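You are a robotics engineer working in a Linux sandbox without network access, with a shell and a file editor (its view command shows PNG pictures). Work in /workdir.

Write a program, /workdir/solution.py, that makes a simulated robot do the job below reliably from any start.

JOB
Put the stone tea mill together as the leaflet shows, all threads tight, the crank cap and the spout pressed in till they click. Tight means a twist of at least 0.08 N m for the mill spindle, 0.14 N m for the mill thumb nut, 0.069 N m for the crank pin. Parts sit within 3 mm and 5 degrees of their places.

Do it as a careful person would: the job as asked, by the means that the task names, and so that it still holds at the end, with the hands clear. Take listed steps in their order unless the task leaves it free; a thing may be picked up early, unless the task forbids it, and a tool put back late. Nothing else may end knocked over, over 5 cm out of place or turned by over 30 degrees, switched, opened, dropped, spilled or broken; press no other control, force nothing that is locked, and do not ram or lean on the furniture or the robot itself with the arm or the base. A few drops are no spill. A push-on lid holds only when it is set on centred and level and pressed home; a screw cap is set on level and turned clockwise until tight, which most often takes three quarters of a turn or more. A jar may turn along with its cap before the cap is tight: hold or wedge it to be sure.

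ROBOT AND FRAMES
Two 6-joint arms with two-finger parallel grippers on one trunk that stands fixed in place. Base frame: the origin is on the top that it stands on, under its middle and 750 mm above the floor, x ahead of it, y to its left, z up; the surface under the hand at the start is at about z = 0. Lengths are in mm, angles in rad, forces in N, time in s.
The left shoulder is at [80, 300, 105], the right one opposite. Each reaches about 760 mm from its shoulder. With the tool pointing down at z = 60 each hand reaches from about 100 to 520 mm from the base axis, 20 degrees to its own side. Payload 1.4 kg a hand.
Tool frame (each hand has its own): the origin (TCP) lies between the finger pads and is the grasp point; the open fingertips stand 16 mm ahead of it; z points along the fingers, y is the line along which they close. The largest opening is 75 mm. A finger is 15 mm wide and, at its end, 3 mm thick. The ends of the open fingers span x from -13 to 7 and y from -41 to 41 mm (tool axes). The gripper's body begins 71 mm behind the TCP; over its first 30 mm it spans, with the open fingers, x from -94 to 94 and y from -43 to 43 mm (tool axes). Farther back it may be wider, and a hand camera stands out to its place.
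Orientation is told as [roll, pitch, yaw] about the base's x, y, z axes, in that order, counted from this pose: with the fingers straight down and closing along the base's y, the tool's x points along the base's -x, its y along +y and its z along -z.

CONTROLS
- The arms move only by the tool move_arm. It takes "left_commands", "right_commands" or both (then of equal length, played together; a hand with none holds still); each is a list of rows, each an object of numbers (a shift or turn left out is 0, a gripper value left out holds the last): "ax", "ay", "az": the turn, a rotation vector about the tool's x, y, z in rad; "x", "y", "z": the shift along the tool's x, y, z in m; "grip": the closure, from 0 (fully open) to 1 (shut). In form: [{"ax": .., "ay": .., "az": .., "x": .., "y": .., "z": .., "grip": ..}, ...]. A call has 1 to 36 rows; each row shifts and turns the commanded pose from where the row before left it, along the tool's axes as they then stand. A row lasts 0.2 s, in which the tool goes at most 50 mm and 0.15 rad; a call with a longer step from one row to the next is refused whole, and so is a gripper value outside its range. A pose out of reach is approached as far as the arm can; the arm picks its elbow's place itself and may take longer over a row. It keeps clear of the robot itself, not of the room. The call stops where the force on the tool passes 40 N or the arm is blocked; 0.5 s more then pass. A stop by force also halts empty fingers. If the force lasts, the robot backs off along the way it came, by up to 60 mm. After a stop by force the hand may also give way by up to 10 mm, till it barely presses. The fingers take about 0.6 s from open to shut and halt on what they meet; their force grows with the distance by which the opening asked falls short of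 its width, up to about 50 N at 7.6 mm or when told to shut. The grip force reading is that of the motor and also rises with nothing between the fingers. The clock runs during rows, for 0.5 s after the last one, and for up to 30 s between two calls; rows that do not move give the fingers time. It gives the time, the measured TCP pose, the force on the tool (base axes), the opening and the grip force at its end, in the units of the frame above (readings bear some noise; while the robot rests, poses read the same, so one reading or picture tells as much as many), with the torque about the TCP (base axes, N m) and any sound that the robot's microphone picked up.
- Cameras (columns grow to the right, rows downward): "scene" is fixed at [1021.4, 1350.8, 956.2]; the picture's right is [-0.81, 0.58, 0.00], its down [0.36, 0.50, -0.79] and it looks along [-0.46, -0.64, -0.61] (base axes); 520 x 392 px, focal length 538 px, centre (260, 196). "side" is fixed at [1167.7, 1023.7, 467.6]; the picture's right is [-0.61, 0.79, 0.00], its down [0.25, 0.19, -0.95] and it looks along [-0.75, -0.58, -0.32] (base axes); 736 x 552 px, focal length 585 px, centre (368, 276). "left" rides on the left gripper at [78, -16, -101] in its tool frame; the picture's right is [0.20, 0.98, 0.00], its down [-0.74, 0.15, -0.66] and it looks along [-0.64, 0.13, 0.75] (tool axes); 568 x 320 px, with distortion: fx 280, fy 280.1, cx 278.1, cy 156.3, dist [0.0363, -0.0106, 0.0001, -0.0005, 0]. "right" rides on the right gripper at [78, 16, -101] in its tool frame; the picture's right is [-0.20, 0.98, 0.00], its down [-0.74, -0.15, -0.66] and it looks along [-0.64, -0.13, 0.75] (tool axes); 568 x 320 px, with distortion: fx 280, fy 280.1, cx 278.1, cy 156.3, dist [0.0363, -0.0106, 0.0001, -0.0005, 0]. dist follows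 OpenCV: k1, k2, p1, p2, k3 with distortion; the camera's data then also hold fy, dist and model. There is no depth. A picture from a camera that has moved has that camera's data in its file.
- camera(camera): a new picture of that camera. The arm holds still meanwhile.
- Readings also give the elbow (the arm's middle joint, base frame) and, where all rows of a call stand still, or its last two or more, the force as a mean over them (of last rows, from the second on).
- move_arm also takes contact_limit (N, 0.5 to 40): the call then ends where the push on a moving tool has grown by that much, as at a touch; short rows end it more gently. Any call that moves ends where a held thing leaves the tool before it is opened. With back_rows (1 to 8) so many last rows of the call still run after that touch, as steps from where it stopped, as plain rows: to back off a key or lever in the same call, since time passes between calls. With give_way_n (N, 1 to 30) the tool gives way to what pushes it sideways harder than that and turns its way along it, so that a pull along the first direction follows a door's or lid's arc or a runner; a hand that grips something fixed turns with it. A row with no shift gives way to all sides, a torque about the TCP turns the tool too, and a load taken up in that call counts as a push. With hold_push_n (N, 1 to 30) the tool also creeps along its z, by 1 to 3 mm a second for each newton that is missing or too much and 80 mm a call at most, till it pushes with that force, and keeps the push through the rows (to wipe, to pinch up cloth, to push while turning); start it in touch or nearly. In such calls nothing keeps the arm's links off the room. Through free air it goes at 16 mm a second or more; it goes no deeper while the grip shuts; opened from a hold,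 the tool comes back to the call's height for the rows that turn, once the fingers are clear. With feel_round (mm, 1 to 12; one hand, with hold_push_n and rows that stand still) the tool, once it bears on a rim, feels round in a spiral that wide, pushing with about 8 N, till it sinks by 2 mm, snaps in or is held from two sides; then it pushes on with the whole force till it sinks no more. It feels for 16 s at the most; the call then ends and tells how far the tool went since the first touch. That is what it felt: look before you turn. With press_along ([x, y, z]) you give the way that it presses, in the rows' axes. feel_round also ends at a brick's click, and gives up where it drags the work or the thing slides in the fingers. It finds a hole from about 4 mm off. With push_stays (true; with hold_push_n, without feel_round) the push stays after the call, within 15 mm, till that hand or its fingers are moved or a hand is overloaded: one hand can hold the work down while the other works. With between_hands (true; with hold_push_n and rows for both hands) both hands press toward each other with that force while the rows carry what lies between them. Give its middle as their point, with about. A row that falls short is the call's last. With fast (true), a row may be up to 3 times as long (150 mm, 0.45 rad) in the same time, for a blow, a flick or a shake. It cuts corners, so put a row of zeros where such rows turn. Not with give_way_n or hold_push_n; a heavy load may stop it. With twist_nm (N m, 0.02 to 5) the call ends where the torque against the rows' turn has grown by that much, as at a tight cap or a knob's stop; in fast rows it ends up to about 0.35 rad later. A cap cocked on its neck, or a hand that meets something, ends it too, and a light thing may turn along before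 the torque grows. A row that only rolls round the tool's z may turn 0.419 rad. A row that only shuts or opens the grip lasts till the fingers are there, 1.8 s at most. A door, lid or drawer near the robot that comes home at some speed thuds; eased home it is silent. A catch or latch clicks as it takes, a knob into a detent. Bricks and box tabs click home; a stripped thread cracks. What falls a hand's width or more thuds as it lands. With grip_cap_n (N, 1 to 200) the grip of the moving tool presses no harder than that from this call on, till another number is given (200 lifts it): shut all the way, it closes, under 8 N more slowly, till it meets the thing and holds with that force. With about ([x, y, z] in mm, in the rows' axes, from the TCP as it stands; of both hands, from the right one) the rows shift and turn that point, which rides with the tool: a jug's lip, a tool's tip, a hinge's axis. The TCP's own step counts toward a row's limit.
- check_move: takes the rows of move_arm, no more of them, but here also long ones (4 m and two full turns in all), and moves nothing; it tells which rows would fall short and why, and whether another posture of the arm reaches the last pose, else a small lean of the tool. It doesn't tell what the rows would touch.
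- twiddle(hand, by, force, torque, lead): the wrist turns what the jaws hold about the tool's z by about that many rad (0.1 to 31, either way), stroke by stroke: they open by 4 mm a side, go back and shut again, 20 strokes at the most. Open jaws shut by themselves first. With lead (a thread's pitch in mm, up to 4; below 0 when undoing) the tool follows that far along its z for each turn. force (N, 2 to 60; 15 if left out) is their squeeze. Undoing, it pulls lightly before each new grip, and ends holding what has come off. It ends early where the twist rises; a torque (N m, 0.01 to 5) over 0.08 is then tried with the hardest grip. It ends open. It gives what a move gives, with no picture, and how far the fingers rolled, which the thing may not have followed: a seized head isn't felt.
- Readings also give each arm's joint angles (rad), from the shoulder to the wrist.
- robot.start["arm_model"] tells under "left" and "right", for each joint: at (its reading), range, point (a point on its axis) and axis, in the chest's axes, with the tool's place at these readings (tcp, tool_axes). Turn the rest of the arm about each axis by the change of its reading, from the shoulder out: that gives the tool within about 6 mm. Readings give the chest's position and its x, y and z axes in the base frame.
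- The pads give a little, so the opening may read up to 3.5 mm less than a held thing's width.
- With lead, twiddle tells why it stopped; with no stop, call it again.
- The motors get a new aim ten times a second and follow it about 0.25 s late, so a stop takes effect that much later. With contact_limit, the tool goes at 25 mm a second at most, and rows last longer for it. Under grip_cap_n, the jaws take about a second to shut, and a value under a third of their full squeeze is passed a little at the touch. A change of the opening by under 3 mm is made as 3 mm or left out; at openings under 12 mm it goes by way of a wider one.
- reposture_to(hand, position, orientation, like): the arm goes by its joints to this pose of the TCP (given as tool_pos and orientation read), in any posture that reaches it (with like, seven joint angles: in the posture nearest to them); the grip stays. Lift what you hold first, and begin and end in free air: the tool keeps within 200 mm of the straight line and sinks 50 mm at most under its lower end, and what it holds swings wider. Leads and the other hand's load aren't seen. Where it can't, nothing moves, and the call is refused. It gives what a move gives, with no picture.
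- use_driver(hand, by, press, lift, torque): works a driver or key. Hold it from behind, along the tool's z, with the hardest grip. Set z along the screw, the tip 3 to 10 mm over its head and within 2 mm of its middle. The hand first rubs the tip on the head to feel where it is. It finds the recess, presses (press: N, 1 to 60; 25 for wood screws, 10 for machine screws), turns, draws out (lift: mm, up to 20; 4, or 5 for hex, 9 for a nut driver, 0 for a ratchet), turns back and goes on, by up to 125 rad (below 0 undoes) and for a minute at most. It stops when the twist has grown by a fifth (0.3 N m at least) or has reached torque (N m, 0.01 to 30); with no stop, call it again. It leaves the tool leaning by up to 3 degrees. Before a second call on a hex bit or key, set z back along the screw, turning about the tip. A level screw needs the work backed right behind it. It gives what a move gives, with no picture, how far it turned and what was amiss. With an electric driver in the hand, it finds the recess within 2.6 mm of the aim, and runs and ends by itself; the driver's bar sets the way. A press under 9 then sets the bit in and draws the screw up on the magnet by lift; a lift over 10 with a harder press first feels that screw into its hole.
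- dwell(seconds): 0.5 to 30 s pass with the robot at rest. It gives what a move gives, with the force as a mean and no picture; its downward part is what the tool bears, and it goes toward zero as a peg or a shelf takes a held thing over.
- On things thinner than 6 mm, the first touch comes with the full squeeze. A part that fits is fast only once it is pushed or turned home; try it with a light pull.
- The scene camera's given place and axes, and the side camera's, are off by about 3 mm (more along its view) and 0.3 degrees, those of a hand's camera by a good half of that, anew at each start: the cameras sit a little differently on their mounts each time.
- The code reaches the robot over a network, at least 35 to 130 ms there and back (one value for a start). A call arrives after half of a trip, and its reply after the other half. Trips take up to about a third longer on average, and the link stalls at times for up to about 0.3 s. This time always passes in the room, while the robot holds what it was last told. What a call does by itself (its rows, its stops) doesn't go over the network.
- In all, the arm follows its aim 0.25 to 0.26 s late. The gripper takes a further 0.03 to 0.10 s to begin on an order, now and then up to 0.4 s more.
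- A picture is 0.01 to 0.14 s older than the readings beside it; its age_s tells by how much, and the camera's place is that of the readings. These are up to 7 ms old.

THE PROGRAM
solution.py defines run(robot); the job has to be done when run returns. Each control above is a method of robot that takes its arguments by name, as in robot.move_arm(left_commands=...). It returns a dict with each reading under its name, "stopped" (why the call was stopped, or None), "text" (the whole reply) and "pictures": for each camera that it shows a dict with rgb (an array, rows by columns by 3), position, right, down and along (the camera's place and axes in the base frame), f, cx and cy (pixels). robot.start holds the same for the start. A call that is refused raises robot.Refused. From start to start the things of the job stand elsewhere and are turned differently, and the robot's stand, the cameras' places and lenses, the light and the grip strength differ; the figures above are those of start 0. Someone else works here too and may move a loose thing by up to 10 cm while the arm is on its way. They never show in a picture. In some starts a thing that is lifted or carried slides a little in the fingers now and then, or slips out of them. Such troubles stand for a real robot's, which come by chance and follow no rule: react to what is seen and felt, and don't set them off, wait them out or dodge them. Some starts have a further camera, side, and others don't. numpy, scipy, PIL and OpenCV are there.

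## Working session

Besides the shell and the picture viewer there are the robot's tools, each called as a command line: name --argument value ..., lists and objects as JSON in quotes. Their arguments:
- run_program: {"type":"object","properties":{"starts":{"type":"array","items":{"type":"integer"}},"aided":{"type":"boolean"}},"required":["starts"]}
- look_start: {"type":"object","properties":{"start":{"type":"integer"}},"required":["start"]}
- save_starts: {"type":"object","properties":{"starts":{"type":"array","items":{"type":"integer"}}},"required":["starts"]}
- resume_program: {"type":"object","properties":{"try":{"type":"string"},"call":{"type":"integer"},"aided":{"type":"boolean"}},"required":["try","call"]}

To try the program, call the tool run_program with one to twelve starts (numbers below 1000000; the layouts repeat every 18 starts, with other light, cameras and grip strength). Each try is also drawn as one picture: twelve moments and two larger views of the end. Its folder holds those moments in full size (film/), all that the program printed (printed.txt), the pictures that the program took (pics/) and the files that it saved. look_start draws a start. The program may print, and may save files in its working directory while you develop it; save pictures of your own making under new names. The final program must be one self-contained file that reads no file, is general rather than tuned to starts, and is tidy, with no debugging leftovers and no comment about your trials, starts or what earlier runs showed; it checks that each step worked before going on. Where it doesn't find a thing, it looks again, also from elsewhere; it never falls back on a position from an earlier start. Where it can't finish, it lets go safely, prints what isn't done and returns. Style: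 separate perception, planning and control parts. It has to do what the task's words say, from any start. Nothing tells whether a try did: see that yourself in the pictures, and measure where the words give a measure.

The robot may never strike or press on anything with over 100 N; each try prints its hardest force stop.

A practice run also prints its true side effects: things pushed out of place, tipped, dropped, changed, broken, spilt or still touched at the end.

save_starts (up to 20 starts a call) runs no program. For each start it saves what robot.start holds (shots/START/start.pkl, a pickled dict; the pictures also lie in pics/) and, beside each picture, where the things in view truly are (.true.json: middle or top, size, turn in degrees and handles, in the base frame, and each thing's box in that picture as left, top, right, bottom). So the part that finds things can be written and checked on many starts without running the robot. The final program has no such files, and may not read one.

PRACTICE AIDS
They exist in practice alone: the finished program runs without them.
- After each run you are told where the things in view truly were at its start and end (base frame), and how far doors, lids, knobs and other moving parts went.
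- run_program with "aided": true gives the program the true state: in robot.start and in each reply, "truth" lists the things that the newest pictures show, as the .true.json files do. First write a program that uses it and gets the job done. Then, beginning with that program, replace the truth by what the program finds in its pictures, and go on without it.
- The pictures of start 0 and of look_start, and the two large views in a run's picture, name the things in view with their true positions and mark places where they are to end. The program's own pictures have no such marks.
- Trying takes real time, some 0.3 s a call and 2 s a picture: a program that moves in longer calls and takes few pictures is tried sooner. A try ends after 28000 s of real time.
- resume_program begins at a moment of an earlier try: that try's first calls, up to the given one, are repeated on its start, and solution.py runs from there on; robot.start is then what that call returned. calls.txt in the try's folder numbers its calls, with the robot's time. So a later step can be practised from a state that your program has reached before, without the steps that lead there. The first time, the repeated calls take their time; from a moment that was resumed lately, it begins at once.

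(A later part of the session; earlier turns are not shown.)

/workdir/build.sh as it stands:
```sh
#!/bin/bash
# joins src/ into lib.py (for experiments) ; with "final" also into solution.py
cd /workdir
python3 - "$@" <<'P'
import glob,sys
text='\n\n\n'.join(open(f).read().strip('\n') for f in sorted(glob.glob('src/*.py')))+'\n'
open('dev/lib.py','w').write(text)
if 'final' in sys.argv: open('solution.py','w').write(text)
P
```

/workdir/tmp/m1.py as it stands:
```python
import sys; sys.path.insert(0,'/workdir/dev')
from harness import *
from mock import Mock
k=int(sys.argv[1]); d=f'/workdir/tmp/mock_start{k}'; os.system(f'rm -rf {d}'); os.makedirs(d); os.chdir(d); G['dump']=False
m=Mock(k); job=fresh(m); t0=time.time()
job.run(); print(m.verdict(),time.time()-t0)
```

```bash
cd /workdir && ./build.sh && cat dev/mock.py && (OMP_NUM_THREADS=1 timeout 550 python3 tmp/m1.py 4 > tmp/o4.txt 2>&1 & OMP_NUM_THREADS=1 timeout 550 python3 tmp/m1.py 1 > tmp/o1.txt 2>&1; wait; tail -30 tmp/o4.txt tmp/o1.txt)
```

```text
"""crude offline stand-in for the robot: perfect following, rendered models, rule-based contacts"""
from dv import *
BY={s.name:s for s in STEPS}
object.__setattr__(BY['runner stone'],'weight',0.)
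class Mock:
    class Refused(Exception): pass
    def __init__(s,k,seed_=0,events=None):
        s.rng=np.random.default_rng(seed_); s.st=pickle.load(open(f'/workdir/shots/{k}/start.pkl','rb')); s.t=0.; s.n=0; s.events=events or (lambda m:None)
        s.sc=Scene(); TR=shot_truth(k); TR.setdefault('other paper cup',dict(name='paper cup',centre=[210,690,73],yaw=0)); seed(s.sc,TR); s.P={t.name:t.pose for t in s.sc.known if t.name!='crank'}
        s.on={n:'peg board' for n in PEGS}; s.left={}; s.done=set(); s.heard=''
        s.start=s.st; s.A={d:Arm(s,d,s.sc) for d in('left','right')}; s.rays={}
        for a in s.A.values():
            e=s.sc.estimate; e.mean[a.tool.joints]=s.rng.normal(0,1,12)*np.r_[[.02]*6,[.01]*3,0,0,0]; e.mean[a.tool.stand]=s.rng.normal(0,1,6)*spread(3,3,.004,.004)
            a.g=75.; a.held=None; a.tz=0; a.cmd=a.command; a.mnt=a.mount@nudge(s.rng.normal(0,1,6)*spread(1,1,.003,.003))
        s.start=dict(s.st); s.start['pictures']={n:s.picture(n) for n in s.st['pictures']}
    def bodies(s): return [(SHAPES[n],P) for n,P in s.P.items()]+[(SHAPES['crank'],s.P['runner stone'])]
    def pose(s,n): return s.P['runner stone' if n=='crank' else n]
    def picture(s,name):
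        p=dict(s.st['pictures'][name]); B=s.bodies()
        if name not in s.rays:
            v=View(p,None); s.rays[name]=v.rays(np.mgrid[:v.size[1],:v.size[0]][::-1].reshape(2,-1).T)
        if name in s.A:
            a=s.A[name]; C=a.pose@a.mnt; R=a.tool.reading@a.mount; B=B+[(finger_shape(a.g),a.pose)]
            p.update(position=R[:3,3],right=R[:3,0],down=R[:3,1],along=R[:3,2])
        else: C=picture_pose(p)
        col=cast(B,C[:3,3],s.rays[name]@C[:3,:3].T)[1].reshape(p['rgb'].shape)
        p['rgb']=(cv2.GaussianBlur(col,(0,0),.6)+s.rng.normal(0,2,col.shape)).clip(0,255).astype(np.uint8); return p
    def reply(s,stopped=None,**k):
        r=dict(t=s.t,stopped=stopped,text=s.heard,**k); s.heard=''
        for d,a in s.A.items():
            T=a.tool.reading
            r.update({f'{d}_tool_pos':T[:3,3].copy(),f'{d}_orientation':Rotation.from_matrix(T[:3,:3]@DOWN).as_euler('xyz'),f'{d}_finger_gap':a.g,f'{d}_ft_torque':[0,0,a.tz],f'{d}_ft_force':[0,0,0],f'{d}_gripper_force':0})
        return r
    def camera(s,camera): s.n+=1; s.t+=.1; return s.reply(pictures={camera:s.picture(camera)})
    def check_move(s,**k): s.n+=1; return s.reply()
    def move(s,n,T):
        D=T@inverse(s.P[n]); s.P[n]=T
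        for m,h in s.on.items():
            if h==n or h=='crank' and n=='runner stone': s.move(m,D@s.P[m])
    def seat(s,n): st=BY[n]; return s.pose(st.host)@shift(*st.seat)
    def floor(s,n,T):
        """height at which part n stops at this place, and its support"""
        if n in BY:
            st=BY[n]; S=s.seat(n); d=np.linalg.norm((T-S)[:2,3]); was=s.P[n][2,3]-S[2,3]
            if d<2.0+2*(n==SPOUT) or d<8 and 0<=was+1<st.mouth: return S[2,3]+(s.left.get(n,st.rest)),st.host
            if d<st.width/2+3 and was>0: return S[2,3]+st.mouth,None
        if n in PEGS and np.linalg.norm((T-s.P['peg board']@shift(*PEGS[n]))[:2,3])<4: return 10,'peg board'
        return 0,None
    def drop(s,a):
        n,a.held=a.held,None; z,h=s.floor(n,s.P[n]); xy=s.P[n][:2,3]; yaw=yaw_of(s.P[n])
        if h and h!='peg board':
            xy=s.seat(n)[:2,3]
            if n==SPOUT: yaw=yaw_of(s.seat(n))
        if h: s.on[n]=h
        elif z>0: xy=xy+s.rng.normal(0,1,2)*30+(150,0); z=0
        s.move(n,upright(*xy,z,yaw))
    def move_arm(s,**k):
        s.n+=1; d='left' if 'left_commands' in k else 'right'; a=s.A[d]; rows=k[d+'_commands']; s.t+=.6; s.events(s)
        assert 1<=len(rows)<=36
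        for r in rows:
            v=np.array([r.get(c,0) for c in('x','y','z','ax','ay','az')])*np.r_[[1000]*3,1,1,1]; f=3 if k.get('fast') else 1
            assert np.linalg.norm(v[:3])<=50*f and np.linalg.norm(v[3:])<=.15*f,('step too long',v)
            a.cmd=a.cmd@nudge(v); s.t+=.2; q,m=a.kinematics.solve(a.cmd)
            if min(m,a.kinematics.margin(q))<-.3: s.heard='out of reach'; a.cmd=a.tool.reading; return s.reply()
            a.tool.read(a.cmd); T=a.pose; a.tz=.04
            if a.held:
                n=a.held; N=T@a.rel; st=BY.get(n); z,h=s.floor(n,N)
                if st and st.finish=='screw' and h==st.host and N[2,3]<z+3 and a.seated:
                    s.left[n]=s.left.get(n,st.rest)+wrap(yaw_of(N)-yaw_of(s.P[n]))/2/np.pi*3; N=upright(*s.seat(n)[:2,3],s.seat(n)[2,3]+max(s.left[n],0),yaw_of(N)); s.move(n,N); a.rel=inverse(T)@N
                    if s.left[n]<=0:
                        s.left[n]=0; a.tz=.25; s.done.add(n)
                        if 'twist_nm' in k: a.cmd=a.tool.reading; return s.reply('the torque grew')
                elif st and st.snug and (getattr(a,'jam',None) is not None and N[2,3]<a.jamz or h==st.host and N[2,3]<z):
                    if getattr(a,'jam',None) is None: a.jam=shift(z=z-N[2,3])@a.cmd; a.jamz=z
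                    a.tool.read(a.jam); s.move(n,a.pose@a.rel)
                    if a.jamz-N[2,3]>25 and n not in s.done: s.done.add(n); s.left[n]=0; s.heard='heard: snap'
                else:
                    a.jam=None
                    if N[2,3]<z: up=shift(z=z-N[2,3]); a.tool.read(up@a.cmd); N=up@N
                    s.move(n,N)
            elif a.g<5:
                tip=carry(T,TIP); l=carry(inverse(s.P['mill base']),tip)
                if l[2]<17 and 100<l[0]<165 and 60<abs(l[1])<86: s.move('mill base',s.P['mill base']@shift(-60)@upright(yaw=-np.sign(l[1])*(86-abs(l[1]))/210)@shift(60))
                for n,top,r_ in(('crank cap',16,10),(SPOUT,12,40)):
                    P=s.P[n]; near=np.linalg.norm((P[:3,3]-tip)[:2])<r_ or getattr(a,'poking',None)==n
                    if near and tip[2]<P[2,3]+top:
                        if getattr(a,'poking',None)!=n: a.poking=n; a.poke=a.cmd
                        a.tool.read(a.poke)
                        if P[2,3]+top-tip[2]>20 and n not in s.done and s.on.get(n)==BY[n].host: s.done.add(n); s.left[n]=0; s.move(n,shift(z=-2)@P); s.heard='heard: click'
                    elif getattr(a,'poking',None)==n: a.poking=None
            if 'grip' in r:
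                g=75*(1-r['grip'])
                if a.held and g>a.g: s.drop(a)
                if not a.held:
                    a.g,g0=g,a.g
                    for n,P in s.P.items():
                        if n in BY and g<BY[n].width<g0+2:
                            l=carry(inverse(P),carry(T,PAD)); st=BY[n]
                            if (abs(l[1])<8 and abs(l[0])<(33 if n==SPOUT else 8)) and abs(l[2]-st.tip-11)<10:
                                a.held=n; a.g=st.width-1; a.seated=s.on.pop(n,None)==st.host
                                y=T[:3,1]; a.rel=inverse(T)@shift(*(y*((carry(T,PAD)-P[:3,3])@y)*(1,1,0)*(not a.seated)))@P
        return s.reply()
    def verdict(s):
        out=[]
        for st in STEPS:
            D=inverse(s.seat(st.name))@s.P[st.name]
            if np.linalg.norm(D[:3,3])>3 or st.finish in('screw','press') and st.name not in s.done: out.append(st.name)
        return out,round(wrap(yaw_of(s.P['runner stone'])-yaw_of(s.P['mill base']))/DEG,1),round(s.t)tail: option used in invalid context -- 3
```

```bash
cd /workdir && tail -n 30 tmp/o4.txt; tail -n 30 tmp/o1.txt
```

```text
The mill is put together.
([], np.float64(-0.0), 817) 365.61227011680603
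The mill is put together.
([], np.float64(-0.0), 626) 195.61307978630066
```

```bash
cd /workdir && grep -n "plan swing\|shove" tmp/mock_start4/log.txt | head -50; cat tmp/g1.py; cat solution.py
```

```text
583:        plan swing 42 deg cpu1.4
584: 550  634.3 l shove.travel         n18 p(397,655,60) lag(-0.0,-0.0,0.0) F(0,0,0) Tz0.04 g0.0/0  
586: 552  635.4 l shove.go             n2  p(389,675,38) lag(-0.0,-0.0,0.0) F(0,0,0) Tz0.04 g0.0/0  
587: 553  636.6 l shove.go             n3  p(389,675,18) lag(-0.0,-0.0,0.0) F(0,0,0) Tz0.04 g0.0/0  
588: 554  637.8 l shove.go             n3  p(373,676,18) lag(-0.0,-0.0,0.0) F(0,0,0) Tz0.04 g0.0/0  
589: 555  638.8 l shove.go             n2  p(363,676,18) lag(-0.0,-0.0,0.0) F(0,0,0) Tz0.04 g0.0/0  
591: 557  639.9 l shove.go             n2  p(354,679,18) lag(-0.0,-0.0,0.0) F(0,0,0) Tz0.04 g0.0/0  
593: 559  641.0 l shove.go             n2  p(345,682,18) lag(-0.0,-0.0,0.0) F(0,0,0) Tz0.04 g0.0/0  
595: 561  642.1 l shove.go             n2  p(336,685,18) lag(-0.0,-0.0,0.0) F(0,0,0) Tz0.04 g0.0/0  
597: 563  643.2 l shove.go             n2  p(327,687,18) lag(-0.0,-0.0,0.0) F(0,0,0) Tz0.04 g0.0/0  
598: 564        look shove.look       cam(0.1,0.0,0.0) leaflet=1.00 
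600: 565  644.3 l shove.go             n2  p(318,689,18) lag(-0.0,-0.0,0.0) F(0,0,0) Tz0.04 g0.0/0  
601: 566        look shove.look       cam(0.1,-0.0,0.0) leaflet=1.00 
603: 567  645.4 l shove.go             n2  p(308,690,18) lag(-0.0,-0.0,0.0) F(0,0,0) Tz0.04 g0.0/0  
604: 568        look shove.look       cam(0.0,0.0,0.0) leaflet=1.00 
606: 569  646.5 l shove.go             n2  p(299,691,18) lag(-0.0,-0.0,0.0) F(0,0,0) Tz0.04 g0.0/0  
607: 570        look shove.look       cam(0.0,0.0,0.0) leaflet=1.00 
609: 571  647.6 l shove.go             n2  p(290,692,18) lag(-0.0,-0.0,0.0) F(0,0,0) Tz0.04 g0.0/0  
610: 572        look shove.look       cam(0.1,0.0,0.0) leaflet=1.00 
612: 573  648.7 l shove.go             n2  p(280,692,18) lag(-0.0,-0.0,0.0) F(0,0,0) Tz0.04 g0.0/0  
613: 574        look shove.look       cam(0.0,0.0,0.0) leaflet=1.00 
615: 575  649.8 l shove.go             n2  p(271,692,18) lag(-0.0,-0.0,0.0) F(0,0,0) Tz0.04 g0.0/0  
616: 576        look shove.look       cam(0.1,0.0,0.0) leaflet=1.00 
618: 577  650.9 l shove.go             n2  p(261,691,18) lag(-0.0,-0.0,0.0) F(0,0,0) Tz0.04 g0.0/0  
619: 578        look shove.look       cam(0.0,0.1,0.0) leaflet=1.00 
621: 579  652.0 l shove.go             n2  p(252,690,18) lag(-0.0,-0.0,0.0) F(0,0,0) Tz0.04 g0.0/0  
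622: 580        look shove.look       cam(0.0,0.0,0.0) leaflet=1.00 
624: 581  653.1 l shove.go             n2  p(242,688,18) lag(-0.0,-0.0,0.0) F(0,0,0) Tz0.04 g0.0/0  
625: 582        look shove.look       cam(0.0,-0.0,0.0) leaflet=1.00 
627: 583  654.2 l shove.go             n2  p(233,687,18) lag(-0.0,-0.0,0.0) F(0,0,0) Tz0.04 g0.0/0  
628: 584        look shove.look       cam(0.1,0.0,0.0) leaflet=1.00 
630: 585  655.3 l shove.go             n2  p(224,684,18) lag(-0.0,-0.0,0.0) F(0,0,0) Tz0.04 g0.0/0  
631: 586        look shove.look       cam(0.1,0.1,0.0) leaflet=1.00 
633: 587  656.4 l shove.go             n2  p(215,682,18) lag(-0.0,-0.0,0.0) F(0,0,0) Tz0.04 g0.0/0  
634: 588        look shove.look       cam(0.1,0.0,0.0) leaflet=1.00 
636: 589  657.3 l shove.relax          n1  p(215,681,18) lag(-0.0,-0.0,0.0) F(0,0,0) Tz0.04 g0.0/0  
637: 590  658.1 l shove.go             n1  p(224,694,18) lag(-0.0,-0.0,0.0) F(0,0,0) Tz0.04 g0.0/0  
638: 591  659.1 l shove.go             n2  p(224,694,43) lag(-0.0,-0.0,0.0) F(0,0,0) Tz0.04 g0.0/0  
642:        plan swing 0 deg cpu2.4
733:        plan swing 0 deg cpu2.3
import sys; sys.path.insert(0,'/workdir/dev')
from dv import *
n,job=pickle.load(open(sys.argv[1],'rb')); st=STEPS[int(sys.argv[2])]; P=job.planner; th=job.scene[st.name]
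print(th.pose, job.mill.pose[:3,3])
holds,dem=P._holds(st); turns,_=P._turns(st)
for arm in job.arms:
    room=P.room(arm,th); print(arm.side, job.scene.estimate.mean[arm.tool.joints])
    print('take',room.cost(th.pose@turns@holds[:,None],opening(st),P.TAKE).min(1))
    print('set',P._landing_costs(room,st,holds).min(1))
    T=(P.seat(st)@P._landings(st)@holds[:,None]); r,m=room.judge(T.reshape(-1,4,4),release(st)); r=np.where(m>.05,r,-99).reshape(len(holds),-1); print(r.max(1),AZIMUTHS[r.argmax(1)]/DEG)
    r,m=room.judge((th.pose@turns@holds[:,None]).reshape(-1,4,4),opening(st)); r=np.where(m>.05,r,-99).reshape(len(holds),-1); print(r.max(1),AZIMUTHS[r.argmax(1)]/DEG)
import sys; sys.path.insert(0,'/workdir/dev')
from harness import *
def run(robot): fresh(robot).run()
```

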